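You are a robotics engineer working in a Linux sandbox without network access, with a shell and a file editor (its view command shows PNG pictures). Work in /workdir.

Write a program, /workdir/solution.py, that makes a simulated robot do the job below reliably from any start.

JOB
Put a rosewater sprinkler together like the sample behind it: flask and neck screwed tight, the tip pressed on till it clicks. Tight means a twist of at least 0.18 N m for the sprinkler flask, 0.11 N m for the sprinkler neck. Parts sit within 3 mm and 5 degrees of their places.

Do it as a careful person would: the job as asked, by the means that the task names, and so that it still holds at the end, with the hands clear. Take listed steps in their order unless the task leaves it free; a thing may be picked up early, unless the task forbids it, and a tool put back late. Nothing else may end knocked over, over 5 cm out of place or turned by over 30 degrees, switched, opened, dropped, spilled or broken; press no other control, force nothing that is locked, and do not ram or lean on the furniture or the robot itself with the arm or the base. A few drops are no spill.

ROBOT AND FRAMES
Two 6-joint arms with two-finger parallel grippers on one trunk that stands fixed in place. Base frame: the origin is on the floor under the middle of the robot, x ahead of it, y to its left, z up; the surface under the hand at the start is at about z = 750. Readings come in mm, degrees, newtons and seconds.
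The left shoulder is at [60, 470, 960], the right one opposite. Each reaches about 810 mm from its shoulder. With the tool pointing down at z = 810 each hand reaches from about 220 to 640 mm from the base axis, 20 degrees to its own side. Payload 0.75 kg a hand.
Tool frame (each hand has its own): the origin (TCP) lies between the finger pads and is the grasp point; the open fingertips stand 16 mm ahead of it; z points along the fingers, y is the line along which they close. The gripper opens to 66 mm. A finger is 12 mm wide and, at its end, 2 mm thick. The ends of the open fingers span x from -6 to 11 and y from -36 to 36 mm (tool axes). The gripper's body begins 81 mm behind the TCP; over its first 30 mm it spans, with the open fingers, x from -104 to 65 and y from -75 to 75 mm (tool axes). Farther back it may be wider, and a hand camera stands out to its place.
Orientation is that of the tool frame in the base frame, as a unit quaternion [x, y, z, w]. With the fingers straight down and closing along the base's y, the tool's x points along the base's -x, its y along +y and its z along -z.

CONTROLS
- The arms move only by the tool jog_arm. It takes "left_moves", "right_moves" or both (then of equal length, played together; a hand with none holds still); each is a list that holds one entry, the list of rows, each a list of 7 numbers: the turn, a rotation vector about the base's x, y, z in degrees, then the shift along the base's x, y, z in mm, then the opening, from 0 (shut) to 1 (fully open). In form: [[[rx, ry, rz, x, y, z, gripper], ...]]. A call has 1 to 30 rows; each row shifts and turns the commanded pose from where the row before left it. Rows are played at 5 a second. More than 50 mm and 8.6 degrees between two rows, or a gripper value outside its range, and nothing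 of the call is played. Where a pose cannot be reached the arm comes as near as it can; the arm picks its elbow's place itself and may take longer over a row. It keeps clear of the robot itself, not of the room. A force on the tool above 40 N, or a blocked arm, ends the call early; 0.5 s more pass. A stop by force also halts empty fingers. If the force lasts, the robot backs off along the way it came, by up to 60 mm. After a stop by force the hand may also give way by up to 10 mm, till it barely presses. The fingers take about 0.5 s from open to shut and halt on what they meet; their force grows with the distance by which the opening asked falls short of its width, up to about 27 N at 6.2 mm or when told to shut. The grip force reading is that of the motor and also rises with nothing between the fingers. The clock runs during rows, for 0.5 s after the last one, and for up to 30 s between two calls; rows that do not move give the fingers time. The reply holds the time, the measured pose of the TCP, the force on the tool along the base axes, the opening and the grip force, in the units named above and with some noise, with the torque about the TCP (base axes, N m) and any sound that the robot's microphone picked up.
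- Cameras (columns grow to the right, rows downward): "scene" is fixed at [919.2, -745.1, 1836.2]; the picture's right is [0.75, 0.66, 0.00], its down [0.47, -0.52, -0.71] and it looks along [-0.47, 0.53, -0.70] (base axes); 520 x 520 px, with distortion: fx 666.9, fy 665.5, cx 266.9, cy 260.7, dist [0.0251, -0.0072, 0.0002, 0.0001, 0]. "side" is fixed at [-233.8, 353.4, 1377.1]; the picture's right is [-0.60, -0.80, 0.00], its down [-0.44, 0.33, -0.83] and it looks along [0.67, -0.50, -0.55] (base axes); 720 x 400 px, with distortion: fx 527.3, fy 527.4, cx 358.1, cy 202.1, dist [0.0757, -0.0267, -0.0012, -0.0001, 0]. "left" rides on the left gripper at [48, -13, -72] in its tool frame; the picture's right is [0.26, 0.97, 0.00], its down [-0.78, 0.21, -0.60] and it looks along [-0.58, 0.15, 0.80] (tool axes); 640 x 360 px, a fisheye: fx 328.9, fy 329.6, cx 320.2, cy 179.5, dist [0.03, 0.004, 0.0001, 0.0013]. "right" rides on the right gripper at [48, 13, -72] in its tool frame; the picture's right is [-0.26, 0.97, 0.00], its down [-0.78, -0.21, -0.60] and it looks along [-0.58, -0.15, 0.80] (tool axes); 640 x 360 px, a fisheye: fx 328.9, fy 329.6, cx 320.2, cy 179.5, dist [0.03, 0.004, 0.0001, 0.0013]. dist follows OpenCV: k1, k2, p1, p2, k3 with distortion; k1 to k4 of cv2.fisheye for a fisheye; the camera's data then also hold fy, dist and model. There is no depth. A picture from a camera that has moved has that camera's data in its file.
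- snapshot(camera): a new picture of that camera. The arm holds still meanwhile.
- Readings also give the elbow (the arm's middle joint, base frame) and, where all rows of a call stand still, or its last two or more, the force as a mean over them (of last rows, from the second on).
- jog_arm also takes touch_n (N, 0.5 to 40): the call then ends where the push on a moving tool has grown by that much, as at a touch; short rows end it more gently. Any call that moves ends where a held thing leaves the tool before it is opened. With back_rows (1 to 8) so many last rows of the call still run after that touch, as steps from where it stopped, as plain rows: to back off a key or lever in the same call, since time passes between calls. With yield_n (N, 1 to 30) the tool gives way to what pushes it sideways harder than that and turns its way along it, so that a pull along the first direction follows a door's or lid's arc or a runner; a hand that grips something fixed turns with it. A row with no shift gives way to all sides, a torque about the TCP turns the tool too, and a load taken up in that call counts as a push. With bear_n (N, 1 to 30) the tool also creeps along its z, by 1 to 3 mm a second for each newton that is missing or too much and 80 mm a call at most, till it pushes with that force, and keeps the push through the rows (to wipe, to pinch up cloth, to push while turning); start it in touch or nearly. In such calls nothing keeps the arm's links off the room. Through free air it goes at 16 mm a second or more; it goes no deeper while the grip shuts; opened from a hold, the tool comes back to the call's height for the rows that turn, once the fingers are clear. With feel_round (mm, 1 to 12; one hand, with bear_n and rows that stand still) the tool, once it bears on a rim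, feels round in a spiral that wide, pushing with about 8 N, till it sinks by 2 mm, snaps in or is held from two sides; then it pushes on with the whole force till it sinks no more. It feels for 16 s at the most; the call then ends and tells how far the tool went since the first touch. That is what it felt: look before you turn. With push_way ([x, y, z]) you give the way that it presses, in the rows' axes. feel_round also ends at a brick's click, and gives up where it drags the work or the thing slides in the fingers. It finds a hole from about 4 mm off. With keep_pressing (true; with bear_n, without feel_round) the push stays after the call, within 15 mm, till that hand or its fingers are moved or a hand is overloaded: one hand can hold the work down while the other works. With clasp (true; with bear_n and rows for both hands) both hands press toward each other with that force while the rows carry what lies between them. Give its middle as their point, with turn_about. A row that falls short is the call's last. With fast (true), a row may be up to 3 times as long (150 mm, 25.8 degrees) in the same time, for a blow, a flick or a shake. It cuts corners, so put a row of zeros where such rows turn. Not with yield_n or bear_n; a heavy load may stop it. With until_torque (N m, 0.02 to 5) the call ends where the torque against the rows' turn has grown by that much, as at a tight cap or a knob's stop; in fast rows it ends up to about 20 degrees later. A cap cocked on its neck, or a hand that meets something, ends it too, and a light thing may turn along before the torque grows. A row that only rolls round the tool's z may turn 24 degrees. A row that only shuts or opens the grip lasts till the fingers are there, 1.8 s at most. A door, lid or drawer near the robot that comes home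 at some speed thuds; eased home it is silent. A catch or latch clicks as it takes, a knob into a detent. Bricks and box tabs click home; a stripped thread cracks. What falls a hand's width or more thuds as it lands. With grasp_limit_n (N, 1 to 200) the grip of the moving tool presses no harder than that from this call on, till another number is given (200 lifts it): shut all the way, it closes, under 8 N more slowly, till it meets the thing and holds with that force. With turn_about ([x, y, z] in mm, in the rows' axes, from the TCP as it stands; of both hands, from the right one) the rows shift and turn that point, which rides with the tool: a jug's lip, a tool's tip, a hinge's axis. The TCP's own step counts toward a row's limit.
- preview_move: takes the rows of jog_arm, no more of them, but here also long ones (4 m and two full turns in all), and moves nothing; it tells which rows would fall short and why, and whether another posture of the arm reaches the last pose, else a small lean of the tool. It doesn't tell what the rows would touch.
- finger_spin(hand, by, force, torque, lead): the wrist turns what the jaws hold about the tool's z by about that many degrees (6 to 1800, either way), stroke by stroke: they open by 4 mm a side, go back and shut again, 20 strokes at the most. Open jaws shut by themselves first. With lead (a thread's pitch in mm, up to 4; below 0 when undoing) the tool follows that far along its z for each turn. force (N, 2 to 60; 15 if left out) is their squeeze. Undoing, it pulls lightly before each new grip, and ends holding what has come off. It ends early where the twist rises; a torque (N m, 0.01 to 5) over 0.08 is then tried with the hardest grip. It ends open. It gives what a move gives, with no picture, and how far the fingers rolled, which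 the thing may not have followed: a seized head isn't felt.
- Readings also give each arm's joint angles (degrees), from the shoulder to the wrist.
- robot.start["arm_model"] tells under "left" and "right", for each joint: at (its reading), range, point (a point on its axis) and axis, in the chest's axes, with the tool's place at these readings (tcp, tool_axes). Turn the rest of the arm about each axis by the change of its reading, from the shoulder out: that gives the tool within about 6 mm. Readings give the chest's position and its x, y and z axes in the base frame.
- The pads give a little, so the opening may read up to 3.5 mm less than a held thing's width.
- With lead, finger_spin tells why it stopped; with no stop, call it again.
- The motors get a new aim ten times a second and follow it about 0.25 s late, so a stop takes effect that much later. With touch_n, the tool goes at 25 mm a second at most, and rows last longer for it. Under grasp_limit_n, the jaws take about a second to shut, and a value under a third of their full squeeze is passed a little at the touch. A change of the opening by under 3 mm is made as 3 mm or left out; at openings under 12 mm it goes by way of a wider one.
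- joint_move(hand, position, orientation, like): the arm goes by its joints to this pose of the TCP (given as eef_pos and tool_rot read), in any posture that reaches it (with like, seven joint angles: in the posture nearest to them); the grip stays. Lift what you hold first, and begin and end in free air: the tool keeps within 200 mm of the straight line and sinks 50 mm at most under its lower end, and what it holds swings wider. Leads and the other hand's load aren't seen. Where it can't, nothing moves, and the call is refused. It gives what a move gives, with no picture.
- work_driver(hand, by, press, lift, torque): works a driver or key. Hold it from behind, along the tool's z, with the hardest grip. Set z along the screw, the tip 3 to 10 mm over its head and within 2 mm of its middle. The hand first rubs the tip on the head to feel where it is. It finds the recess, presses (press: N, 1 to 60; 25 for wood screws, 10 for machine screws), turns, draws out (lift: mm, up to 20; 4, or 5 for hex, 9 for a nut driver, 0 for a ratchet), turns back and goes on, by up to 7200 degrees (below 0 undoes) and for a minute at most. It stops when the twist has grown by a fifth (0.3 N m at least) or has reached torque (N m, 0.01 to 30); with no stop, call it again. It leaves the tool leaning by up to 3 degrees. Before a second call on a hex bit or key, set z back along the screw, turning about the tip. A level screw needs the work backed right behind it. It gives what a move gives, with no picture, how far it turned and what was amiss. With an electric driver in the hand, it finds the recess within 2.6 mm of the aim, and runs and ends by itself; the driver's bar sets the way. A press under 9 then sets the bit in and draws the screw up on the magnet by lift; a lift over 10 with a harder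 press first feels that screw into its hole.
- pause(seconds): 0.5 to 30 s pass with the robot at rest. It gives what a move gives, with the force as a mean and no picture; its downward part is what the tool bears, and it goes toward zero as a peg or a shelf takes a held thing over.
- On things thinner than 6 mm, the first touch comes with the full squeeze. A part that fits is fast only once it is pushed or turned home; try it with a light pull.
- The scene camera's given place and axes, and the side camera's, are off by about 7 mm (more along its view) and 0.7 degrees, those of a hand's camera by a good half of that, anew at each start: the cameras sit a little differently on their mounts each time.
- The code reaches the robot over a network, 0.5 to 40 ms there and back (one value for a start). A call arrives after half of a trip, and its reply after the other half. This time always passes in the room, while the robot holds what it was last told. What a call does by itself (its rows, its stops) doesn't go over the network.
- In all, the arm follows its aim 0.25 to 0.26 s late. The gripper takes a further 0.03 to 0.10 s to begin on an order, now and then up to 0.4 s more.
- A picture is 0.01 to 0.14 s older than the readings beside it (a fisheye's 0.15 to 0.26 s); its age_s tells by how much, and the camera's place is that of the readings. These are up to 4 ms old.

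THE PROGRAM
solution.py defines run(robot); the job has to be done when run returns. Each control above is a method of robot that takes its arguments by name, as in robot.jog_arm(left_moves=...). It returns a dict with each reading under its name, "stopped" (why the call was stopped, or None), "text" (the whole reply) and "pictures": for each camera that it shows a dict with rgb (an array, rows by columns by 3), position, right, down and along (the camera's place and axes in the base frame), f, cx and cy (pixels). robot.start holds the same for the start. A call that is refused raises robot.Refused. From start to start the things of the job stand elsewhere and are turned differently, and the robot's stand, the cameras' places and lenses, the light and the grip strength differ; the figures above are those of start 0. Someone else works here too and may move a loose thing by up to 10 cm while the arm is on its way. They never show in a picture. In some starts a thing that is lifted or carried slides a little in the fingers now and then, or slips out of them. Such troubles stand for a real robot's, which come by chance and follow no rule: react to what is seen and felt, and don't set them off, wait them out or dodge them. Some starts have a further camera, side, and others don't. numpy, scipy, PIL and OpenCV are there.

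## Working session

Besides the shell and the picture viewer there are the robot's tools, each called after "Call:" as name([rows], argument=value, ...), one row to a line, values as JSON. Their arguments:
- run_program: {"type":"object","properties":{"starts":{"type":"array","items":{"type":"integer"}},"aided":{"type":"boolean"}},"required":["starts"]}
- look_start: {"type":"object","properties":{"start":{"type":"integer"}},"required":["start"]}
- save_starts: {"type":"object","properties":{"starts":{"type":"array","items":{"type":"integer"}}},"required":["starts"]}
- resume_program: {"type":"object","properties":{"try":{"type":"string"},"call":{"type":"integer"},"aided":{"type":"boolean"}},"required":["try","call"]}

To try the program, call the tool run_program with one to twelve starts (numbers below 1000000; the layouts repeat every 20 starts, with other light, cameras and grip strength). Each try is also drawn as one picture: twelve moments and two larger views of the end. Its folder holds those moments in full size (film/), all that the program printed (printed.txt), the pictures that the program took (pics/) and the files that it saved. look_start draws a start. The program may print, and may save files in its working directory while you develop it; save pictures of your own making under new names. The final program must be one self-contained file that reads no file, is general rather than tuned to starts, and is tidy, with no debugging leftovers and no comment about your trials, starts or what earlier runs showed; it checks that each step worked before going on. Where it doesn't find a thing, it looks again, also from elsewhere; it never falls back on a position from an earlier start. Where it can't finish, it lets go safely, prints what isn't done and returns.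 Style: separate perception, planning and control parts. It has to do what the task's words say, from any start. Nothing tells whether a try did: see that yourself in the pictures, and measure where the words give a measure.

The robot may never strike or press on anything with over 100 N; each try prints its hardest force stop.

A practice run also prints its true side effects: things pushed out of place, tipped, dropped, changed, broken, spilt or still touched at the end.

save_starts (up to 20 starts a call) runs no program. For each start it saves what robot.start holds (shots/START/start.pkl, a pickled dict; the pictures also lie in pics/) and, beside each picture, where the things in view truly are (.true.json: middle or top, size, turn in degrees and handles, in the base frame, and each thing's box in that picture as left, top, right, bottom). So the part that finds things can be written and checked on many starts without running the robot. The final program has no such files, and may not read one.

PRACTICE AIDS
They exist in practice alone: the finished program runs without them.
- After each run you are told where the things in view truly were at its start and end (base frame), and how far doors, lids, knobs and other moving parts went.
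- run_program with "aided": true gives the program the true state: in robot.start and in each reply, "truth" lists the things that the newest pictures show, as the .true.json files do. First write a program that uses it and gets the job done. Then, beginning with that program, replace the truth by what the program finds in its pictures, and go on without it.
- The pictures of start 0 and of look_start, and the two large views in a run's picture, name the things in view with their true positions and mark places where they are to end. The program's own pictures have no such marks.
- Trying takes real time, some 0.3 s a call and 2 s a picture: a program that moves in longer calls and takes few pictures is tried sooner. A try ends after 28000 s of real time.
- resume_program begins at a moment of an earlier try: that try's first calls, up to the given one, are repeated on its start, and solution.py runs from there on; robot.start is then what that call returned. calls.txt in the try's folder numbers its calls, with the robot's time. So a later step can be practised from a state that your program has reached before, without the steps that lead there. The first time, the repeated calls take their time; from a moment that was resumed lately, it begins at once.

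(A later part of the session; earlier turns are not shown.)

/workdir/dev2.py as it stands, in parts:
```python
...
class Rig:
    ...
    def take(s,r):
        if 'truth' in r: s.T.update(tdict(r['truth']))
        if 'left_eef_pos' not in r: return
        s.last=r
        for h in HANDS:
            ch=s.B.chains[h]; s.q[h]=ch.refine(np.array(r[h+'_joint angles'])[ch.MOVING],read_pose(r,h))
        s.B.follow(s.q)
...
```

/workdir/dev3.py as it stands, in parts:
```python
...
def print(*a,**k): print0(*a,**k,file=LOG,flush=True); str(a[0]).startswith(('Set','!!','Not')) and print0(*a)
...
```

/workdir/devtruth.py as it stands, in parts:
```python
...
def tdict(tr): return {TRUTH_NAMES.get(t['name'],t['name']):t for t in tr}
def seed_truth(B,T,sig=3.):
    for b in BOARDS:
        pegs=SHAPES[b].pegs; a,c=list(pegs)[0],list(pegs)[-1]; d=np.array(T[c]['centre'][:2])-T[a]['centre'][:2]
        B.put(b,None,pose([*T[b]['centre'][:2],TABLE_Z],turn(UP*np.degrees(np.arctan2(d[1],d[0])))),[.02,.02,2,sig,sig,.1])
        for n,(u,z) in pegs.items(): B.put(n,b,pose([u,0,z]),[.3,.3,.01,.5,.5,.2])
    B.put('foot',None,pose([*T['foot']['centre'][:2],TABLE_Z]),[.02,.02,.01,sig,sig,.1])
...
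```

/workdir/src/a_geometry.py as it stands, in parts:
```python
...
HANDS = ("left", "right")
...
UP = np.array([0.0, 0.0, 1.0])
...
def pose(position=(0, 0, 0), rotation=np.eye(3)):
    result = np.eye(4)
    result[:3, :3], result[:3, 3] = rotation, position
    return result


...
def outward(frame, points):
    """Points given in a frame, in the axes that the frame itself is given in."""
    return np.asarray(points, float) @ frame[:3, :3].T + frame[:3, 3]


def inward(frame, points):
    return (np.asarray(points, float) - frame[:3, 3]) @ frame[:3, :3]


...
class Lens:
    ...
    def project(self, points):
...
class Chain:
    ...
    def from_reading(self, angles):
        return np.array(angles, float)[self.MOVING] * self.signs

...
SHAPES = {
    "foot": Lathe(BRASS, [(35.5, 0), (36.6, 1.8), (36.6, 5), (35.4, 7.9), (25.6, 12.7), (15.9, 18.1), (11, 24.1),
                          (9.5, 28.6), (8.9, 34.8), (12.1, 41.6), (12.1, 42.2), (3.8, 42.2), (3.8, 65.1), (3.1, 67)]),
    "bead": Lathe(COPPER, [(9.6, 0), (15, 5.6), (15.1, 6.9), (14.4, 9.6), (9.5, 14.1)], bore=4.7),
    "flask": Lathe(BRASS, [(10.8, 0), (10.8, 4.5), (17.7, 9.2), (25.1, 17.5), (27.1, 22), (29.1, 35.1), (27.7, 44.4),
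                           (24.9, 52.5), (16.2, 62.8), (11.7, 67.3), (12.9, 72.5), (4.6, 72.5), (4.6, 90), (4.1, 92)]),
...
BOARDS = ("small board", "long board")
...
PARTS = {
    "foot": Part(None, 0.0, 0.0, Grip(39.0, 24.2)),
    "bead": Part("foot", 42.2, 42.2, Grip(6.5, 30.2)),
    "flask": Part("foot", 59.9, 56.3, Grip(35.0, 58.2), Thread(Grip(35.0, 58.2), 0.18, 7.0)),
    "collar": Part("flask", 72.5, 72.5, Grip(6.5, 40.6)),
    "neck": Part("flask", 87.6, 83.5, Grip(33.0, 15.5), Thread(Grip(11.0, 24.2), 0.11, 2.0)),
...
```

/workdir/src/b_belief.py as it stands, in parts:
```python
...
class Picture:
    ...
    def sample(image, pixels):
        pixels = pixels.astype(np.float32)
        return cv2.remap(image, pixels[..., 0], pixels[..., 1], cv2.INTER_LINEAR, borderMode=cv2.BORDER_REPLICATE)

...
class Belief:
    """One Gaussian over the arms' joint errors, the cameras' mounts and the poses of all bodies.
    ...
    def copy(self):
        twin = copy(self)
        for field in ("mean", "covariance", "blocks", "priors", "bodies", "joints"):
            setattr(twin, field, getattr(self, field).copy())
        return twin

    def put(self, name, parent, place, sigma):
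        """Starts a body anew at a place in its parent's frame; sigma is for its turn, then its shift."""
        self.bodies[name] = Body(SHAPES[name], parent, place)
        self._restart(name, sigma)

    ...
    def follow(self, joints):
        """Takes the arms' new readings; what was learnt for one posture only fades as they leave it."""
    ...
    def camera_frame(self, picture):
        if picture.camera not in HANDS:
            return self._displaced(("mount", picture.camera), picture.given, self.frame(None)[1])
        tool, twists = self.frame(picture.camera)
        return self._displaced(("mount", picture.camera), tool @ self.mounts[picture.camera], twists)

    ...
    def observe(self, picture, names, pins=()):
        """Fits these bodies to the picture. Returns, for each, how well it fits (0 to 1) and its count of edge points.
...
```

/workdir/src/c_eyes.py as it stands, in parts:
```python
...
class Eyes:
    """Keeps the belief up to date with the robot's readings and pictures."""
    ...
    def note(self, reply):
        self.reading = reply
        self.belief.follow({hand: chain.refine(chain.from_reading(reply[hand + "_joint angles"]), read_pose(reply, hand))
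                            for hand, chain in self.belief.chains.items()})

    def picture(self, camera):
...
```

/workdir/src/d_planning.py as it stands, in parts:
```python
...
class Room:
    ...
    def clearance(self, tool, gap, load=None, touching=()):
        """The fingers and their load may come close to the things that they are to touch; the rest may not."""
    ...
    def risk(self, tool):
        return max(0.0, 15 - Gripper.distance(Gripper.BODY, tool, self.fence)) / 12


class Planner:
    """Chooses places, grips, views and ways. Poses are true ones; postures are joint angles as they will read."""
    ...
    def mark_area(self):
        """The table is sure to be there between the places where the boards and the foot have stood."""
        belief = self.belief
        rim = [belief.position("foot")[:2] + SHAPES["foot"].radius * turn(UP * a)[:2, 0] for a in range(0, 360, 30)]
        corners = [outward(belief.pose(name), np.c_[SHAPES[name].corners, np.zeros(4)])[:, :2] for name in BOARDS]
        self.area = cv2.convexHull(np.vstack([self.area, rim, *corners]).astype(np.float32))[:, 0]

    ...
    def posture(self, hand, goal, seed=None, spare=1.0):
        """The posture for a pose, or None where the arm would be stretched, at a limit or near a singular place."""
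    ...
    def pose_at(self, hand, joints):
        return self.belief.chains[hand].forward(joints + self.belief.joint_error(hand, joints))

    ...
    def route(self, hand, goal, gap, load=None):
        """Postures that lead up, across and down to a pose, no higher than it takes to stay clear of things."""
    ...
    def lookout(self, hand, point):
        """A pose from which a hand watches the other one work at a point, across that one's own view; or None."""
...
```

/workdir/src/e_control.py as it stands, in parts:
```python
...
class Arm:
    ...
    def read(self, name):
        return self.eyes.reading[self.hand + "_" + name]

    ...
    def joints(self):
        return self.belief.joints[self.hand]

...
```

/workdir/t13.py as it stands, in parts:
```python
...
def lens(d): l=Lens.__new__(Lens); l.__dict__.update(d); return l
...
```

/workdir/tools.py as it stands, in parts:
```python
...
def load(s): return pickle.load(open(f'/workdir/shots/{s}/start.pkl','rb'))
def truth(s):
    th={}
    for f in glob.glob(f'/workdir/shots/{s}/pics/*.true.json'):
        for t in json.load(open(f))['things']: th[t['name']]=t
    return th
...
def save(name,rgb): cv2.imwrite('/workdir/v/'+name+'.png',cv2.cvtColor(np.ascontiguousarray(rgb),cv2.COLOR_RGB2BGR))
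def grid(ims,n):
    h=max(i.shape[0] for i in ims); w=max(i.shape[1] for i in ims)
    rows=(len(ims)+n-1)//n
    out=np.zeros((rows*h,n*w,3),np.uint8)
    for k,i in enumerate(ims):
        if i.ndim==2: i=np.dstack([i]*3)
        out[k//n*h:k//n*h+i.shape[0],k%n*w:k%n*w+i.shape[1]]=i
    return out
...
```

```bash
cd /workdir && cat devtruth.py dev3.py e11.py e14.py sm.py tools.py ed.py; cat t7.py t8.py; ls; nproc; free -g
```

```text
TRUTH_NAMES={'sprinkler foot':'foot','sprinkler flask':'flask','copper bead':'bead','green petal collar':'collar','sprinkler neck':'neck','pierced sprinkler tip':'tip','long peg board':'long board','small peg board':'small board','sample sprinkler':'sample','sample sign':'sign','water jug':'jug'}
def tdict(tr): return {TRUTH_NAMES.get(t['name'],t['name']):t for t in tr}
def seed_truth(B,T,sig=3.):
    for b in BOARDS:
        pegs=SHAPES[b].pegs; a,c=list(pegs)[0],list(pegs)[-1]; d=np.array(T[c]['centre'][:2])-T[a]['centre'][:2]
        B.put(b,None,pose([*T[b]['centre'][:2],TABLE_Z],turn(UP*np.degrees(np.arctan2(d[1],d[0])))),[.02,.02,2,sig,sig,.1])
        for n,(u,z) in pegs.items(): B.put(n,b,pose([u,0,z]),[.3,.3,.01,.5,.5,.2])
    B.put('foot',None,pose([*T['foot']['centre'][:2],TABLE_Z]),[.02,.02,.01,sig,sig,.1])
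def overlay(B,pic,rgb,sc=1,names=None):
    im=cv2.resize(rgb,None,fx=sc,fy=sc,interpolation=cv2.INTER_CUBIC); o=B.outline(pic,names or list(B.bodies))
    for uv in (o['pixel'] if o else []): cv2.circle(im,tuple(np.round(((uv+.5)*sc-.5)*8).astype(int)),5,(255,0,255),-1,cv2.LINE_AA,3)
    return im
np.set_printoptions(precision=2,suppress=True,linewidth=200)

import pickle,time,traceback,sys
LOG=open('dev.txt','w'); print0=print
def print(*a,**k): print0(*a,**k,file=LOG,flush=True); str(a[0]).startswith(('Set','!!','Not')) and print0(*a)
class Spy:
    """robot proxy that logs calls"""
    def __init__(s,robot): s.r=robot; s.start=robot.start; s.Refused=robot.Refused; s.log=[('start',{},robot.start)]; s.T=tdict(robot.start.get('truth',[])); s.rgb=None; s.A=None
    def __getattr__(s,name):
        def f(**k):
            r=getattr(s.r,name)(**k); s.log.append((name,k,{a:b for a,b in r.items() if a!='pictures'})); N=tdict(r.get('truth',[]))
            E=s.A.eyes.reading if name=='snapshot' else r
            for n,t in N.items():
                if n in s.T and np.linalg.norm(np.subtract(t['centre'],s.T[n]['centre']))>4 and not s.A.belief.carrier(n):
                    d=[np.subtract(E[h+'_eef_pos'],s.T[n]['centre']).round() for h in HANDS]
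                    print('   MOVED #%d'%(len(s.log)-1),n,s.T[n]['centre'],t['centre'],t['yaw']-s.T[n]['yaw'],t['tilt'],'hand',min(d,key=np.linalg.norm))
            s.T.update(N)
            if name=='snapshot': s.rgb=r['pictures'][k['camera']]['rgb']
            else:
                x=' | '.join(l for l in r['text'].split('\n') if not l.startswith(('left_','right_','clock','chest','left joints','right joints','stops so')))
                if x: print('   !#%d'%(len(s.log)-1),x[:260])
            return r
        return f
NPIC=[0]
def spy_on(robot):
    R=Spy(robot); look0=Eyes.look; seek0=Eyes.seek
    def seek(s,p,n):
        r=seek0(s,p,n); s.txt+=' [%s%s]'%(n[:4],'+' if r else '-'); return r
    def look(s,c):
        s.txt=''; pic=look0(s,c); NPIC[0]+=1; B=s.belief; held=[n for n,b in B.bodies.items() if b.parent==c]
        print('  look',NPIC[0],'#%d'%(len(R.log)-1),c[0],' '.join('%s:%.2f'%(k[:4],v[0]) for k,v in s.fits.items() if v[1]>20),s.txt,*['hold %s %s'%(B.relative(n,c)[:3,3],B.relative(n,c)[:2,2]*57.3) for n in held])
        cv2.imwrite('o%02d.jpg'%NPIC[0],overlay(B,pic,R.rgb)[...,::-1]); return pic
    Eyes.look=look; Eyes.seek=seek
    def trace(s,arm,part,*x):
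        B=s.belief; rel=B.relative(part,PARTS[part].base) if part!='foot' else B.pose(part); t=R.T.get(part); f=R.T.get('foot')
        print('    ',part,'#%d'%(len(R.log)-1),'rel',rel[:3,3],'tilt %.1f'%angle_between(rel[:3,2],UP),'z %.1f roll %.1f lag %.1f'%(arm.tool[2,3],arm.joints[5],arm.chain.solve(arm.command,arm.joints)[5]-arm.joints[5]),'F',arm.read('force'),'Tz',arm.read('torque')[2],'gap',arm.read('finger_gap'),*x,'' if t is None else 'T y%d t%d z%d fy%d'%(t['yaw'],t['tilt'],t['foot_top_z'][0],f['yaw']))
    Assembler.trace=trace
    for nm in('survey','take','move_foot','put_on','screw','press_home','withdraw'):
        def wrap(nm,f):
            def g(s,*a): print('==',nm,*[getattr(x,'hand',x) for x in a],'#%d'%(len(R.log)-1)); return f(s,*a)
            return g
        setattr(Assembler,nm,wrap(nm,getattr(Assembler,nm)))
    return R
def run(robot):
    R=spy_on(robot); A=R.A=Assembler(R); t=time.time()
    try: A.MOST_SETBACKS=4; A.assemble(); print('!! left:',A.to_do,'%.0fs'%(time.time()-t))
    except Exception: print('!!',traceback.format_exc())
    finally: pickle.dump(R.log,open('log.pkl','wb'))
def run(robot):
    log=[]
    class Rec:
        start=robot.start; Refused=robot.Refused
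        def __getattr__(s,name):
            def f(**k):
                r=getattr(robot,name)(**k); log.append((name,k,r)); return r
            return f
    A=Assembler(Rec()); B=A.belief; P=A.planner; T=tdict(robot.start['truth'])
    for arm in A.arms.values(): arm.jump(arm.home)
    for (h,sg),b in zip((('left',1),('right',-1)),BOARDS):
        arm=A.arms[h]
        for x,y,t,o in((400,150,0,30),(420,0,10,30)):
            arm.go(P.view(h,np.array([x,y*sg,750.]),400,t,o*sg),step=30,rest=2); A.eyes.picture(h); T.update(tdict(log[-1][2]['truth']))
        p=np.array([*(2*np.array(T[b]['centre'][:2])+T['foot']['centre'][:2])/3,750])
        for dist,dy,tl in[(330,35,15),(340,-35,0)]:
            v=P.view(h,p,dist,tl,dy)
            if P.posture(h,v) is not None: arm.go(v,step=30,rest=2); A.eyes.picture(h)
        arm.go(arm.home,step=40)
    A.eyes.picture('scene')
    pickle.dump((robot.start,log),open('log.pkl','wb'))
import sys,re,glob
# compact summary of dev logs
for d in sorted(glob.glob(f'runs/{sys.argv[1]}_start*'),key=lambda x:int(x.split('start')[1])):
    L=open(d+'/dev.txt').read().split('\n'); out=[]; first={}; tw={}; tries={}; sec=None
    for l in L:
        if l.startswith('=='): sec=l.split()[1]
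        m=re.match(r'     (\w+) #.*T y(-?\d+) t(\d+) z(\d+) fy(-?\d+)',l)
        if m:
            p=m[1]; y,t,z,fy=map(int,m.groups()[1:])
            if sec=='put_on': first[p]=y-fy; tries[p]=tries.get(p,0)+1
            x=re.search(r'twist (-?[\d.]+)',l)
            if x: tw.setdefault(p,[]).append(float(x[1]))
            if 'FITTED' in l:
                s='%s n%d t%d z%d'%(p[:4],tries.get(p,0),t,z)
                if p in tw:
                    a=(first[p]-(y-fy)+180)%360-180
                    if p=='flask': fl=y-fy
                    s+=' %ddeg %.2f/%d'%(a,max(tw[p]),len(tw[p]))
                out.append(s)
        if 'MOVED' in l or l.startswith(('Set','!!')) or (l.startswith('   !') and 'snap' not in l): out.append('\n      '+l.strip()[:170]+'\n   ')
    print(d.split('start')[1],' | '.join(out).rstrip())
import pickle, json, glob, numpy as np, cv2
def load(s): return pickle.load(open(f'/workdir/shots/{s}/start.pkl','rb'))
def truth(s):
    th={}
    for f in glob.glob(f'/workdir/shots/{s}/pics/*.true.json'):
        for t in json.load(open(f))['things']: th[t['name']]=t
    return th
def boxes(s,cam):
    return {t['name']:t.get('box') for t in json.load(open(f'/workdir/shots/{s}/pics/000_{cam}.true.json'))['things']}
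def save(name,rgb): cv2.imwrite('/workdir/v/'+name+'.png',cv2.cvtColor(np.ascontiguousarray(rgb),cv2.COLOR_RGB2BGR))
def grid(ims,n):
    h=max(i.shape[0] for i in ims); w=max(i.shape[1] for i in ims)
    rows=(len(ims)+n-1)//n
    out=np.zeros((rows*h,n*w,3),np.uint8)
    for k,i in enumerate(ims):
        if i.ndim==2: i=np.dstack([i]*3)
        out[k//n*h:k//n*h+i.shape[0],k%n*w:k%n*w+i.shape[1]]=i
    return out
def plot(series,w=900,h=150):
    im=np.full((h,w,3),255,np.uint8); lo=min(np.min(s) for s in series); hi=max(np.max(s) for s in series)+1e-9
    for s,col in zip(series,[(255,0,0),(0,0,255),(0,150,0),(0,0,0),(200,120,0),(150,0,150)]):
        P=np.c_[np.linspace(40,w-1,len(s)),(hi-np.array(s))/(hi-lo)*(h-10)+5].astype(np.int32); cv2.polylines(im,[P],False,col,1,cv2.LINE_AA)
    cv2.putText(im,'%.2f'%hi,(0,12),0,.4,(0,0,0)); cv2.putText(im,'%.2f'%lo,(0,h-3),0,.4,(0,0,0)); im[-1]=0
    return im
class Ed:
    def __init__(s,p): s.p='/workdir/'+p; s.s=open(s.p).read()
    def rep(s,a,b):
        assert s.s.count(a)>=1,a
        s.s=s.s.replace(a,b); s.save(); return s
    def between(s,a,b,new):
        i=s.s.index(a); j=s.s.index(b,i) if b else len(s.s); s.s=s.s[:i]+new+s.s[j:]; s.save(); return s
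    def save(s): open(s.p,'w').write(s.s)
exec(open('src/a_geometry.py').read()); exec(open('src/b_belief.py').read()); exec(open('devtruth.py').read())
from tools import *
import sys
def rect(d,xs,ys):
    X,Y=np.meshgrid(xs,ys,indexing='ij'); P=np.dstack([X,Y,0*X+750]); L=Lens(d); loc=inward(given_pose(d),P); uv=L.project(loc).astype(np.float32); uv[loc[...,2]<10]=-9
    return cv2.remap(d['rgb'],uv[...,0],uv[...,1],cv2.INTER_LINEAR)
xs=np.arange(750,150,-2.); ys=np.arange(400,-440,-2.); ims=[]
px=lambda p:(int((400-p[1])/2),int((750-p[0])/2))
for s in map(int,sys.argv[1:]):
    S=load(s); T=tdict(list(truth(s).values())); im=rect(S['pictures']['scene'],xs,ys).copy()
    for c,r,col in(((60,-470),555,(255,0,0)),((60,470),565,(0,0,255)),((60,470),690,(120,120,255))): cv2.circle(im,px(c),r//2,col,1)
    for n,r in(('jug',200),('sample',160),('foot',37)): cv2.circle(im,px(T[n]['centre']),r//2,(255,255,0),1)
    for x in(200,300,400): cv2.line(im,px((x,400)),px((x,360)),(0,255,0))
    cv2.putText(im,str(s),(3,15),0,.6,(0,255,0),2); ims.append(im)
save('a',grid(ims,4))
import time,sys
for f in('src/a_geometry.py','src/b_belief.py','src/d_planning.py','devtruth.py'): exec(open(f).read())
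from tools import *
for s in (map(int,sys.argv[1:]) if sys.argv[1:] else range(20)):
    S=load(s); T=tdict(list(truth(s).values())); B=Belief(S); seed_truth(B,T); P=Planner(B); P.mark_area(); t=time.time()
    B.put('sample',None,pose([*T['sample']['centre'][:2],750]),[.1]*6)
    sites=P.sites()
    if not len(sites): print(s,'no site'); continue
    site=sites[0]; out='%2d move %3d site %d,%d L%d R%d'%(s,np.linalg.norm(site-B.position('foot')),*site[:2],P.reach('left',site),P.reach('right',site))
    for n,p in PARTS.items():
        bottom=site if n=='foot' else B.position(p.base)+p.loose*UP
        g=P.grip(n,bottom); out+=' | %s '%n[:4]+('%s%2d/%4d %.1f'%(g[1][0],angle_between(g[2][:,2],-UP)+.5,(bearing(g[2][:,1])-90-P.heading(g[1],B.position(n))+180)%360-180,g[0]) if g else 'NONE')
        B.put(n,p.base,pose(site if n=='foot' else p.home*UP),[.1]*6)
    print(out,'%.1fs'%(time.time()-t))
an1.py
an2.py
armfit.py
bundle.py
cam.py
col.py
dev2.py
dev3.py
devlib.py
devtruth.py
e1.py
e10.py
e11.py
e12.py
e13.py
e14.py
e2.py
e3.py
e4.py
e5.py
e6.py
e7.py
e8.py
e9.py
ed.py
fingerfit.py
fit004.pkl
fitset.py
fm_left.npy
fm_right.npy
jc.py
jl.py
kin.py
lg.py
mk.sh
mkdev.sh
off.py
ov.py
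pics
prof.pkl
rect.py
runs
shapes.py
shots
sm.py
solution.py
src
start0
t1.py
t10.py
t11.py
t12.py
t13.py
t2.py
t3.py
t4.py
t5.py
t6.py
t7.py
t8.py
t9.py
tools.py
v
2
               total        used        free      shared  buff/cache   available
Mem:               3           0           3           0           0           3
Swap:              0           0           0
```

View /workdir/start0/pics/000_scene.png

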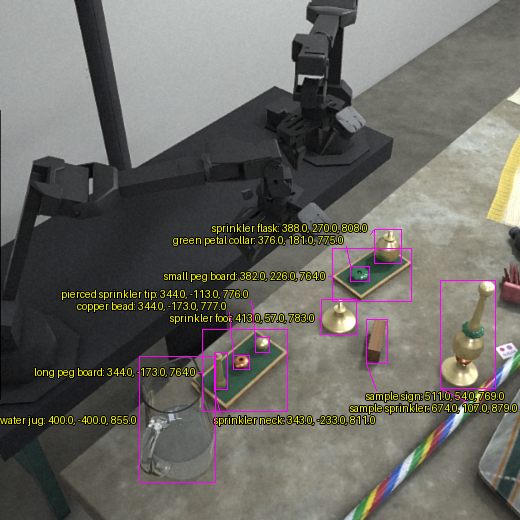

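```bash
cd /workdir && export OMP_NUM_THREADS=1 && python t7.py 0 1 2 3 4 5 6 7 8 9 10 11 && cp v/a.png v/b.png && python t7.py 12 13 14 15 16 17 18 19 && python t8.py; python sm.py 032
```

```text
 0 move  61 site 352,48 L513 R595 | foot l 0/ -40 0.3 | bead r12/-120 1.9 | flas l 0/ -40 0.3 | coll l 0/  20 0.2 | neck r20/ -40 2.9 | tip r20/   0 1.9 3.5s
 1 move 115 site 353,48 L513 R595 | foot r20/   0 1.0 | bead r12/ -80 1.7 | flas l 0/ -40 0.3 | coll l 0/   0 0.0 | neck r12/   0 2.8 | tip l28/  20 2.1 3.5s
 2 move 124 site 335,63 L491 R600 | foot l 0/ -40 0.7 | bead r12/ -80 1.8 | flas l 0/ -40 0.3 | coll l 0/   0 0.0 | neck r20/ -80 3.0 | tip r20/   0 2.1 4.2s
 3 move 110 site 319,-40 L572 R501 | foot r20/   0 1.0 | bead r12/-100 1.8 | flas l 0/   0 1.1 | coll l12/  20 1.0 | neck r 0/  40 0.3 | tip r20/  60 2.2 3.1s
 4 move 132 site 329,-33 L570 R512 | foot r12/  20 0.9 | bead r12/ -80 1.7 | flas l 0/ -20 1.2 | coll l12/   0 0.7 | neck r 0/  20 0.4 | tip r 0/ -40 1.0 1.1s
 5 move  36 site 400,-41 L614 R547 | foot r12/   0 0.6 | bead r12/-100 1.7 | flas l20/   0 2.6 | coll l20/   0 1.0 | neck r 0/  40 1.2 | tip r28/  60 2.8 3.1s
 6 move  97 site 325,65 L483 R598 | foot l 0/ -20 1.3 | bead l28/ -20 3.7 | flas l 0/   0 1.5 | coll l 0/   0 0.3 | neck r12/ -40 3.6 | tip r20/   0 2.0 6.1s
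 7 move 113 site 298,69 L465 R589 | foot l 0/ -39 0.3 | bead l20/   0 1.8 | flas l 0/ -20 0.2 | coll l 0/  20 0.2 | neck r12/ -40 2.9 | tip r20/   0 1.9 4.7s
 8 move 162 site 421,-60 L641 R546 | foot l36/   0 2.1 | bead r12/ -60 1.4 | flas l20/  20 3.3 | coll l28/  20 2.3 | neck r 0/  80 1.5 | tip r28/  80 2.8 4.8s
 9 move   0 site 402,141 L474 R699 | foot l 0/ -20 0.3 | bead l20/ -20 1.7 | flas l 0/  20 0.6 | coll l 0/  40 0.4 | neck l36/   0 2.5 | tip l12/ -20 0.9 1.4s
10 move 115 site 344,-42 L585 R513 | foot r20/   0 1.0 | bead r12/ -80 1.8 | flas l12/  40 2.0 | coll l12/   0 0.7 | neck r 0/  40 0.3 | tip r 0/ -20 0.8 1.6s
11 move  82 site 382,99 L491 R653 | foot l 0/ -60 0.6 | bead l20/ -20 3.1 | flas l 0/ -40 0.3 | coll l 0/  40 0.3 | neck l36/   0 3.2 | tip l20/  60 3.1 5.3s
12 move   0 site 447,109 L529 R696 | foot l 0/ -40 0.7 | bead l20/   0 1.7 | flas l 0/   0 0.3 | coll l12/  20 1.0 | neck l36/   0 3.4 | tip l12/   0 0.6 1.4s
13 move  85 site 318,67 L479 R595 | foot l 0/   0 0.0 | bead r12/-120 1.8 | flas l 0/ -40 0.3 | coll l 0/ -20 0.2 | neck r20/-120 3.1 | tip r28/   0 1.4 4.4s
14 move 105 site 407,-67 L640 R531 | foot r20/   0 1.0 | bead r12/-100 1.8 | flas l20/   0 3.2 | coll l28/   0 2.1 | neck r 0/  40 0.6 | tip r20/  40 2.0 4.3s
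15 move 105 site 339,117 L450 R650 | foot l 0/ -40 0.3 | bead l20/   0 1.0 | flas l 0/ -20 0.2 | coll l 0/   0 0.0 | neck l36/   0 2.5 | tip l 0/  80 2.9 3.3s
16 move  82 site 383,94 L495 R650 | foot l20/   0 1.0 | bead l20/   0 2.5 | flas l 0/ -40 0.3 | coll l12/ -20 1.0 | neck l36/   0 3.4 | tip l12/  60 2.3 5.5s
17 move 173 site 354,-49 L597 R513 | foot l20/   0 1.0 | bead r12/-140 1.9 | flas l12/  20 2.1 | coll l20/   0 1.0 | neck r 0/  20 0.2 | tip r12/   0 0.6 1.7s
18 move  83 site 345,-42 L586 R513 | foot r 0/  40 0.5 | bead r12/ -80 1.7 | flas l12/  20 1.9 | coll l12/   0 0.9 | neck r 0/  60 0.5 | tip r 0/ -20 0.9 1.1s
19 move 120 site 337,61 L493 R598 | foot l 0/ -60 1.4 | bead r12/-140 2.2 | flas l 0/ -40 0.4 | coll l 0/ -20 0.2 | neck r20/ -60 3.0 | tip r20/   0 2.3 6.2s
0 
      MOVED #28 foot [413.0, 57.0, 783.0] [346.0, 50.0, 783.0] -1.0 0 hand [-16.  67.  94.]
    | 
      Setback: the foot has been moved.
    | bead n9 t0 z792 | flas n8 t0 z806 18deg 0.27/10 | 
      !#270 stopped in row 5 (left hand): the held thing left the tool; the commanded pose is now the measured one
    | 
      Setback: the left arm was stopped: stopped in row 5 (left hand): the held thing left the tool; the commanded pose is now the measured one.
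    | 
      Setback: the collar is not in the left hand.
    | 
      Setback: the collar is not in the left hand.
    | 
      !! left: ['collar', 'neck', 'tip'] 463s
4 bead n9 t0 z792 | flas n15 t0 z806 19deg 0.29/10 | coll n8 t0 z878 | neck n8 t0 z889 19deg 0.17/21 | tip n5 t0 z979 | 
      !! left: [] 653s
5 
      Setback: there is no room in reach for the foot.
    | 
      Setback: there is no room in reach for the foot.
    | 
      Setback: there is no room in reach for the foot.
    | 
      Setback: there is no room in reach for the foot.
    | 
      !! left: ['bead', 'flask', 'collar', 'neck', 'tip'] 209s
6 bead n8 t0 z792 | flas n7 t0 z806 18deg 0.27/9 | coll n15 t0 z878 | neck n5 t0 z889 17deg 0.17/16 | 
      MOVED #484 tip [323.0, 77.0, 998.0] [323.0, 77.0, 993.0] 0.0 1 hand [-1.  8.  5.]
    | tip n5 t1 z979 | 
      !! left: [] 572s
7 bead n8 t0 z792 | flas n6 t0 z806 21deg 0.29/13 | coll n7 t0 z878 | neck n7 t0 z889 35deg 0.20/19 | 
      Setback: the left hand finds no way.
    | 
      Setback: the left hand finds no way.
    | 
      Setback: the left hand finds no way.
    | 
      Setback: the left hand finds no way.
    | 
      !! left: ['tip'] 763s
8 
      MOVED #30 foot [569.0, 9.0, 783.0] [569.0, 88.0, 783.0] 4.0 0 hand [-6.  2. 65.]
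    | 
      Setback: the foot is not where it was.
    | 
      Setback: there is no room in reach for the foot.
    | 
      Setback: there is no room in reach for the foot.
    | 
      Setback: there is no room in reach for the foot.
    | 
      !! left: ['bead', 'flask', 'collar', 'neck', 'tip'] 198s
```

View /workdir/v/b.png

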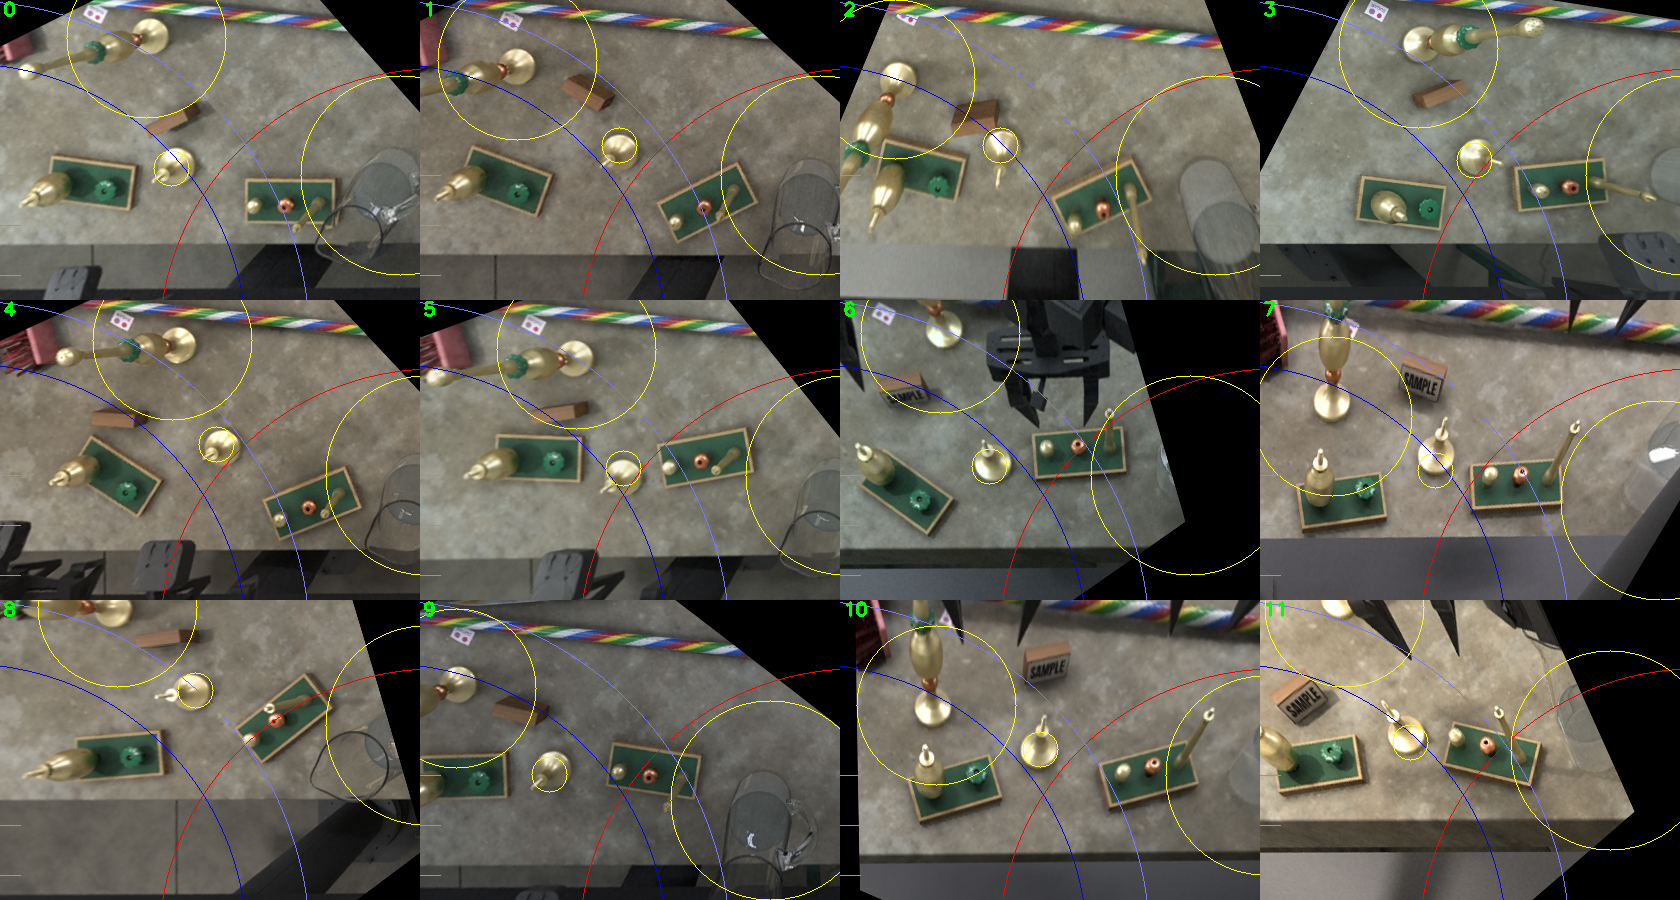

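View /workdir/v/a.png

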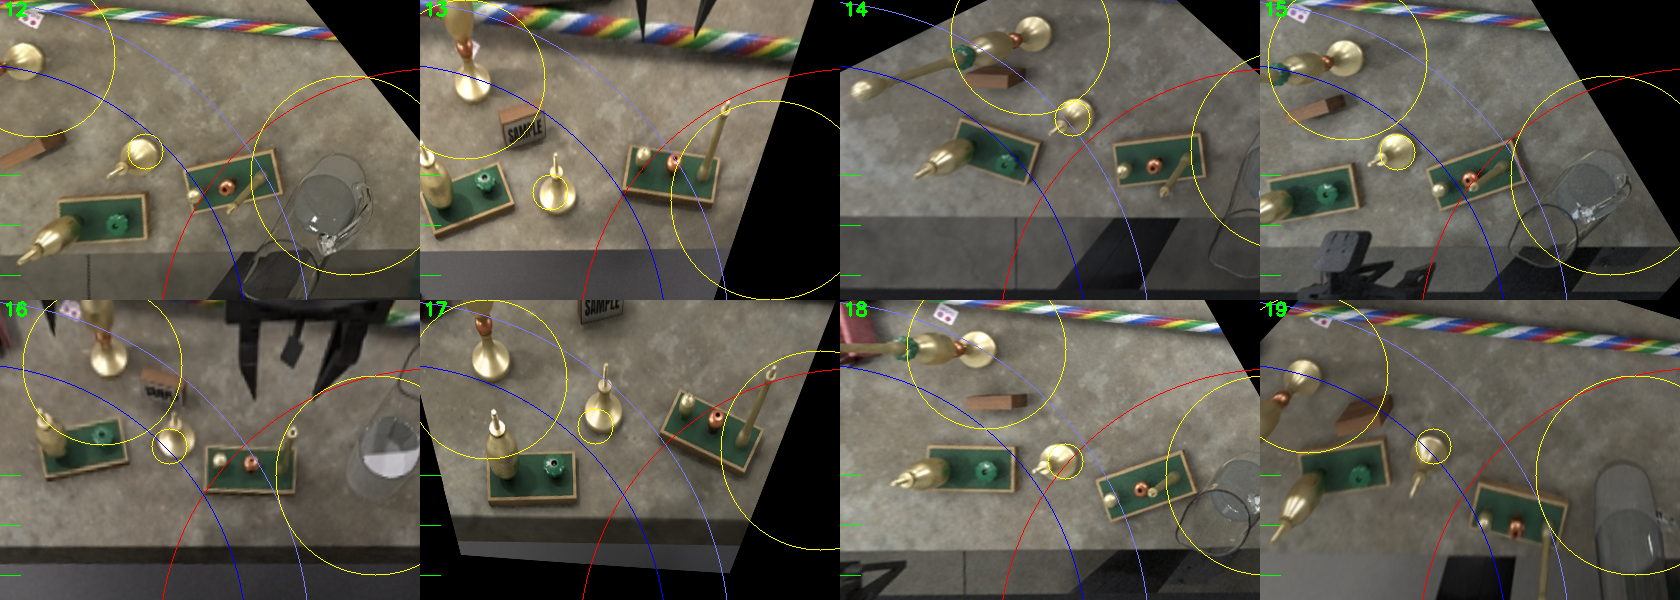

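```bash
cd /workdir && export OMP_NUM_THREADS=1 && grep -n "put_on right tip" -B6 -A14 runs/032_start7/dev.txt | head -70; cat > t14.py <<'EOF'
import time,sys,pickle
for f in('src/a_geometry.py','src/b_belief.py','src/d_planning.py','devtruth.py'): exec(open(f).read())
from tools import *
log=pickle.load(open('runs/032_start7/log.pkl','rb')); S=log[0][2]
n=int(sys.argv[1]); T=tdict(list(truth(7).values())); B=Belief(S); seed_truth(B,T); P=Planner(B); P.mark_area()
B.put('sample',None,pose([*T['sample']['centre'][:2],750]),[.1]*6)
for n_,p in list(PARTS.items())[:5]: B.put(n_,p.base,pose([305,68,750] if n_=='foot' else p.home*UP),[.1]*6)
r=[e for e in log[:n+1] if 'left_eef_pos' in e[2]][-1][2]
B.follow({h:B.chains[h].from_reading(r[h+'_joint angles']) for h in HANDS}); print(r['left_eef_pos'],r['right_eef_pos'])
lo=P.lookout('left',outward(B.pose('neck'),99*UP)); print(lo, P.posture('left',lo), B.joints['left'])
print(P.route('left',lo,66))
room=P.room('right')
for j in np.linspace(B.joints['left'],P.posture('left',lo),8): t=P.pose_at('left',j); print(t[:3,3],room.risk(t),room.clearance(t,66))
EOF
```

```text
177-== take tip #445
178-  look 94 #451 r long:0.48 bead:0.37 tip:0.30 foot:0.29 flas:0.26 fing:0.59 
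179-  look 95 #453 r long:0.46 tip:0.16 foot:0.34 fing:0.59 
180-  look 96 #455 r long:0.47 tip:0.16 foot:0.35 fing:0.58 
181-  look 97 #458 r long:0.47 tip:0.08 foot:0.33  hold [ 5.38  0.45 25.33] [-19.51  -0.28]
182-  look 98 #461 r long:0.50 bead:0.34 tip:0.19 foot:0.30 flas:0.33  hold [ 5.3  -0.02 25.11] [-18.87   0.04]
183:== put_on right tip #461
184-Setback: the left hand finds no way.
185-== withdraw #463
186-== survey #467
187-  look 99 #469 l long:0.50 neck:0.45 samp:0.37 smal:0.54 coll:0.39 flas:0.34 fing:0.68 
188-  look 100 #471 l long:0.44 neck:0.48 samp:0.29 smal:0.45 coll:0.39 fing:0.67 
189-  look 101 #475 r long:0.48 neck:0.34 tip:0.25 foot:0.24 smal:0.29 coll:0.33 flas:0.36  hold [ 5.18 -0.06 25.21] [-18.31   0.16]
190-  look 102 #477 r long:0.45 neck:0.43 tip:0.29 smal:0.33 coll:0.34 flas:0.38  hold [ 5.1  -0.11 25.21] [-17.95   0.33]
191-  look 103 #480 r long:0.54 tip:0.27 samp:0.27 smal:0.37  hold [ 5.11 -0.14 25.23] [-17.95   0.4 ]
192-  look 104 #482 r long:0.36 tip:0.23 foot:0.25 smal:0.30 flas:0.35  hold [ 5.09 -0.16 25.27] [-17.88   0.43]
193-  look 105 #485 r long:0.47 tip:0.22 samp:0.28 foot:0.33  hold [ 5.09 -0.17 25.25] [-17.85   0.44]
194-  look 106 #489 l long:0.47 samp:0.28 foot:0.46 smal:0.51 fing:0.65 
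195-  look 107 #492 l long:0.47 neck:0.46 samp:0.32 foot:0.27 smal:0.60 coll:0.37 flas:0.39 fing:0.58 
196-  look 108 #495 l neck:0.44 samp:0.42 foot:0.29 smal:0.52 flas:0.37 fing:0.67 
197:== put_on right tip #495
198-Setback: the left hand finds no way.
199-== withdraw #498
200-== survey #502
201-  look 109 #504 l long:0.52 neck:0.46 samp:0.37 smal:0.58 coll:0.55 flas:0.35 fing:0.66 
202-  look 110 #506 l long:0.42 neck:0.48 samp:0.27 smal:0.51 coll:0.48 fing:0.67 
203-  look 111 #510 r long:0.48 neck:0.38 tip:0.25 foot:0.21 smal:0.26 coll:0.31 flas:0.35  hold [ 5.03 -0.12 25.25] [-17.8    0.46]
204-  look 112 #512 r long:0.49 neck:0.43 tip:0.29 smal:0.33 coll:0.42 flas:0.38  hold [ 5.03 -0.14 25.26] [-17.79   0.47]
205-  look 113 #515 r long:0.55 tip:0.26 samp:0.28 smal:0.37  hold [ 5.04 -0.14 25.25] [-17.78   0.47]
206-  look 114 #517 r long:0.37 tip:0.22 foot:0.31 smal:0.27 flas:0.38  hold [ 5.03 -0.14 25.26] [-17.78   0.48]
207-  look 115 #520 r long:0.46 tip:0.20 samp:0.25 foot:0.32  hold [ 5.03 -0.14 25.26] [-17.78   0.47]
208-  look 116 #525 l long:0.46 samp:0.31 foot:0.43 smal:0.50 fing:0.64 
209-  look 117 #528 l long:0.45 neck:0.45 samp:0.33 foot:0.28 smal:0.60 coll:0.51 flas:0.40 fing:0.57 
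210-  look 118 #531 l neck:0.43 samp:0.37 foot:0.20 smal:0.49 flas:0.32 fing:0.65 
211:== put_on right tip #531
212-Setback: the left hand finds no way.
213-== withdraw #534
214-== survey #538
215-  look 119 #540 l long:0.52 neck:0.46 samp:0.37 smal:0.58 coll:0.51 flas:0.36 fing:0.66 
216-  look 120 #542 l long:0.43 neck:0.47 samp:0.28 smal:0.53 coll:0.44 fing:0.67 
217-  look 121 #546 r long:0.49 neck:0.39 tip:0.24 foot:0.20 smal:0.26 coll:0.34 flas:0.36  hold [ 5.01 -0.17 25.26] [-17.73   0.49]
218-  look 122 #548 r long:0.48 neck:0.43 tip:0.28 smal:0.32 coll:0.42 flas:0.38  hold [ 5.   -0.17 25.26] [-17.72   0.49]
219-  look 123 #551 r long:0.53 tip:0.25 samp:0.27 smal:0.35  hold [ 5.   -0.18 25.26] [-17.72   0.5 ]
220-  look 124 #553 r long:0.37 tip:0.23 foot:0.29 smal:0.27 flas:0.39  hold [ 5.   -0.18 25.26] [-17.72   0.5 ]
221-  look 125 #556 r long:0.47 tip:0.23 samp:0.25 foot:0.32  hold [ 5.03 -0.16 25.25] [-17.71   0.5 ]
222-  look 126 #561 l long:0.42 samp:0.30 foot:0.42 smal:0.49 fing:0.64 
223-  look 127 #564 l long:0.45 neck:0.45 samp:0.32 foot:0.28 smal:0.60 coll:0.49 flas:0.37 fing:0.56 
224-  look 128 #567 l neck:0.43 samp:0.44 foot:0.27 smal:0.52 flas:0.35 fing:0.67 
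225:== put_on right tip #567
226-Setback: the left hand finds no way.
227-!! left: ['tip'] 763s
```

```bash
cd /workdir && export OMP_NUM_THREADS=1 && python t14.py 463
```

```text
[249.7, 298.4, 1087.8] [301.5, 69.6, 1040.5]
[[  -0.73    0.48    0.49  133.8 ]
 [   0.4     0.88   -0.27  175.41]
 [  -0.56    0.     -0.83 1058.03]
 [   0.      0.      0.      1.  ]] [-95.7  -21.66 118.75 -32.86  71.43  74.54] [-41.5 -20.8 105.9   0.8  92.7   4.5]
None
[ 249.6   298.51 1087.55] 0.0 34.873371261272354
[ 240.44  281.99 1079.2 ] 0.0 13.70265888582756
[ 229.72  264.83 1072.34] 0.0 -7.249024218407115
[ 216.94  247.   1066.94] 0.0 -4.256541301674488
[ 201.52  228.66 1062.93] 0.0 7.2230818343747645
[ 182.86  210.17 1060.21] 0.0 25.412274275978998
[ 160.42  192.15 1058.63] 0.0 47.84345545410932
[ 133.8   175.41 1058.03] 0.0 73.54963811025287
```

```bash
cd /workdir && export OMP_NUM_THREADS=1 && cat t13.py t12.py ov.py; ls -la /tmp/*.pkl; ls runs; du -sh runs; df -h /workdir | tail -1
```

```text
for f in('src/a_geometry.py','src/b_belief.py'): exec(open(f).read())
from tools import *
D={**pickle.load(open('/tmp/s1.pkl','rb')),**pickle.load(open('/tmp/s2.pkl','rb'))}
def lens(d): l=Lens.__new__(Lens); l.__dict__.update(d); return l
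ims=[]
for s,d in list(D.items()):
  for i in (0,2,3):
    uv=lens(d['lens'][i]).project(inward(d['cams'][i],outward(d['poses']['collar'],[0,0,6]))); rgb=d['rgbs'][i]
    sm=np.log(cv2.GaussianBlur(rgb.astype(np.float32),(0,0),.8)+12); red=sm[...,0]-sm[...,1]; yel=sm[...,1]-sm[...,2]
    crop=lambda im:cv2.resize(cv2.getRectSubPix(im,(80,80),tuple(map(float,uv))),(160,160),interpolation=cv2.INTER_NEAREST)
    ims+=[crop(rgb),crop(np.uint8(np.clip(-red*220,0,255)))]
save('a',grid(ims,12))
import time,sys
for f in('src/a_geometry.py','src/b_belief.py','src/c_eyes.py','src/d_planning.py','devtruth.py'): exec(open(f).read())
from tools import *
class Fake:
    def snapshot(s,camera): return s.r
out={}
for s in map(int,sys.argv[2:]):
    S,L=pickle.load(open(glob.glob(f'runs/*_start{s}/log.pkl')[0],'rb')); F=Fake(); F.start=S; E=Eyes(F); B=E.belief; pics=[]; rgbs=[]
    for n,k,r in L:
        if n!='snapshot': E.note(r); continue
        if k['camera']=='scene': continue
        F.r=r; pics.append(E.look(k['camera'])); rgbs.append(r['pictures'][k['camera']]['rgb'])
    E.refit(pics); cams=[]
    for p in pics: B.follow(p.joints); B.observe(p,list(B.bodies)); cams.append(B.camera_frame(p)[0])
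    T=tdict(list(truth(s%20).values()))
    print(s,E.moved,E.missing,max(np.linalg.norm((B.position(n)[:2]-T[n]['centre'][:2])) for n in('flask','collar','neck','tip','foot')).round(1),flush=True)
    out[s]=dict(rgbs=rgbs,cams=cams,lens=[vars(p.lens) for p in pics],poses={n:B.pose(n) for n in B.bodies})
pickle.dump(out,open(sys.argv[1],'wb'))
import sys; from tools import *
run=sys.argv[1]; ims=[cv2.imread('runs/%s/o%02d.jpg'%(run,int(i)))[...,::-1] for i in sys.argv[2:]]; save('a',grid(ims,2 if len(ims)<5 else 3))
-rw-r--r-- 1 agent agent 55346317 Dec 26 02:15 /tmp/s1.pkl
-rw-r--r-- 1 agent agent 55346317 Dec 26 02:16 /tmp/s2.pkl
002_start0
003_start0
004_start0
005_start0
005_start2
005_start3
005_start5
006_start0
007_start0
008_start0
009_start0
010_start0
011_start0
012_start0
013_start0
014_start0
015_start0
016_start0
017_start0
018_start0
019_start0
020_start0
021_start0
022_start0
023_start0
023_start4
024_start4
025_start4
026_start4
026_start7
027_start1
027_start17
027_start4
028_start1
028_start2
028_start3
028_start4
029_start100
029_start101
029_start102
029_start103
029_start104
029_start105
029_start106
029_start107
029_start108
029_start109
030_start110
030_start111
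030_start112
030_start113
030_start114
030_start115
030_start116
030_start117
030_start118
030_start119
031_start1
031_start3
032_start0
032_start4
032_start5
032_start6
032_start7
032_start8
1.5G	runs
/dev/vda        252G  3.0G   79G   4% /
```

```bash
cd /workdir && export OMP_NUM_THREADS=1 && cat > t15.py <<'EOF'
import time,sys
for f in('src/a_geometry.py','src/b_belief.py','src/c_eyes.py','src/d_planning.py','devtruth.py'): exec(open(f).read())
from tools import *
class Fake:
    def snapshot(s,camera): return s.r
ims=[]
for s in range(100,120):
    S,L=pickle.load(open(glob.glob(f'runs/*_start{s}/log.pkl')[0],'rb')); F=Fake(); F.start=S; E=Eyes(F); B=E.belief
    T=tdict(list(truth(s%20).values())); seed_truth(B,T,1.); B.put('sample',None,pose([*T['sample']['centre'][:2],750]),[.02,.02,.01,2,2,.1]); E.missing=set()
    F.r=L[-1][2]; pic=E.picture('scene'); fits=B.observe(pic,list(B.bodies)); cam=B.camera_frame(pic)[0]
    near=min(outward(B.pose(n),np.c_[SHAPES[n].corners,np.zeros(4)])[:,0].min() for n in BOARDS)
    xs=np.arange(near+20,near-200,-2.); P=np.array([[[x,y,750] for y in np.arange(-300,300,10)] for x in xs])
    px=pic.lens.project(inward(cam,P)); light=np.log(pic.sample(pic.colour[...,0],px)+3)
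    drop=np.median(light[:-6]-light[6:],axis=1); i=np.argmax(drop>.1)
    print(s,'near %d'%near,'jug %d'%(T['jug']['centre'][0]-140),'edge %d'%xs[i+3],'max %.2f'%drop.max(),'before %.2f'%drop[:max(i-4,1)].max(),' '.join('%s %.2f'%(k[:4],v[0]) for k,v in fits.items() if k in(*BOARDS,'foot')),B.mean[B.blocks['mount','scene']])
    im=pic.sample(F.r['pictures']['scene']['rgb'],pic.lens.project(inward(cam,np.array([[[x,y,750] for y in np.arange(400,-400,-2)] for x in xs])))).copy(); im[i+3,::4]=(255,0,0); ims.append(im)
save('a',grid(ims,4))
EOF
python t15.py
```

```text
100 near 297 jug 260 edge 261 max 0.56 before 0.02 smal 0.40 long 0.32 foot 0.24 [ 0.05 -0.06 -0.08 -2.59  4.82 -2.24]
101 near 281 jug 260 edge 257 max 0.95 before 0.01 smal 0.32 long 0.25 foot 0.40 [ 0.26  0.54 -0.13  3.58 -1.99 -1.9 ]
102 near 287 jug 260 edge 259 max 0.93 before 0.02 smal 0.38 long 0.42 foot 0.29 [-0.23  0.43 -0.39  1.12 -0.02 -9.68]
103 near 283 jug 260 edge 259 max 0.87 before -0.00 smal 0.26 long 0.17 foot 0.35 [ 0.42  0.5   0.15  4.09 -2.31 -7.54]
104 near 275 jug 260 edge 259 max 0.85 before 0.02 smal 0.39 long 0.37 foot 0.44 [ 0.03 -0.12  0.   -0.88 -2.81 -0.07]
105 near 393 jug 260 edge 257 max 0.89 before 0.01 smal 0.29 long 0.17 foot 0.35 [ 0.13 -0.27  0.07 -1.11 -0.72 -5.72]
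106 near 271 jug 260 edge 257 max 1.05 before 0.01 smal 0.41 long 0.40 foot 0.36 [-0.2   0.15  0.62 -0.36  0.67 -0.8 ]
107 near 261 jug 210 edge 221 max 0.44 before 0.01 smal 0.28 long 0.24 foot 0.33 [-0.38 -0.28  0.01 -1.58  2.28  6.2 ]
108 near 391 jug 360 edge 405 max 0.06 before 0.00 smal 0.46 long 0.40 foot 0.36 [ -0.12  -0.17  -0.84   2.     2.18 -20.18]
109 near 342 jug 210 edge 248 max 0.47 before 0.02 smal 0.33 long 0.26 foot 0.31 [  0.15  -0.15   0.24  -0.71  -1.09 -10.52]
110 near 307 jug 260 edge 257 max 0.37 before 0.01 smal 0.33 long 0.25 foot 0.33 [ 0.12  0.35  0.67 -0.26 -3.25 -9.08]
111 near 346 jug 310 edge 306 max 0.77 before 0.01 smal 0.31 long 0.23 foot 0.35 [-0.01 -0.3   0.27 -1.79  0.1   3.91]
112 near 278 jug 260 edge 260 max 0.64 before 0.02 smal 0.37 long 0.36 foot 0.27 [-0.81  0.52  0.12  3.35  1.95  1.16]
113 near 283 jug 210 edge 225 max 0.51 before 0.01 smal 0.28 long 0.24 foot 0.37 [-0.15  0.2  -0.33  1.31  0.91  4.85]
114 near 372 jug 310 edge 308 max 0.80 before 0.01 smal 0.30 long 0.20 foot 0.35 [-0.39  0.22 -0.15  1.79  2.45 -2.42]
115 near 304 jug 260 edge 260 max 0.50 before 0.01 smal 0.32 long 0.35 foot 0.35 [ -0.02  -0.12  -0.83   1.08   0.56 -14.1 ]
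116 near 347 jug 260 edge 259 max 0.68 before 0.02 smal 0.40 long 0.38 foot 0.29 [-0.2   0.34 -0.32  1.41 -3.59 -6.42]
117 near 319 jug 310 edge 307 max 0.83 before 0.03 smal 0.38 long 0.37 foot 0.30 [  0.25  -0.13  -0.35   0.64   1.59 -16.09]
118 near 309 jug 260 edge 257 max 0.97 before 0.01 smal 0.28 long 0.24 foot 0.38 [-0.06 -0.5   0.24 -3.3   0.3   6.79]
119 near 283 jug 260 edge 259 max 0.58 before 0.01 smal 0.32 long 0.30 foot 0.36 [ 0.14  0.09  0.12 -0.3  -1.58 -6.05]
```

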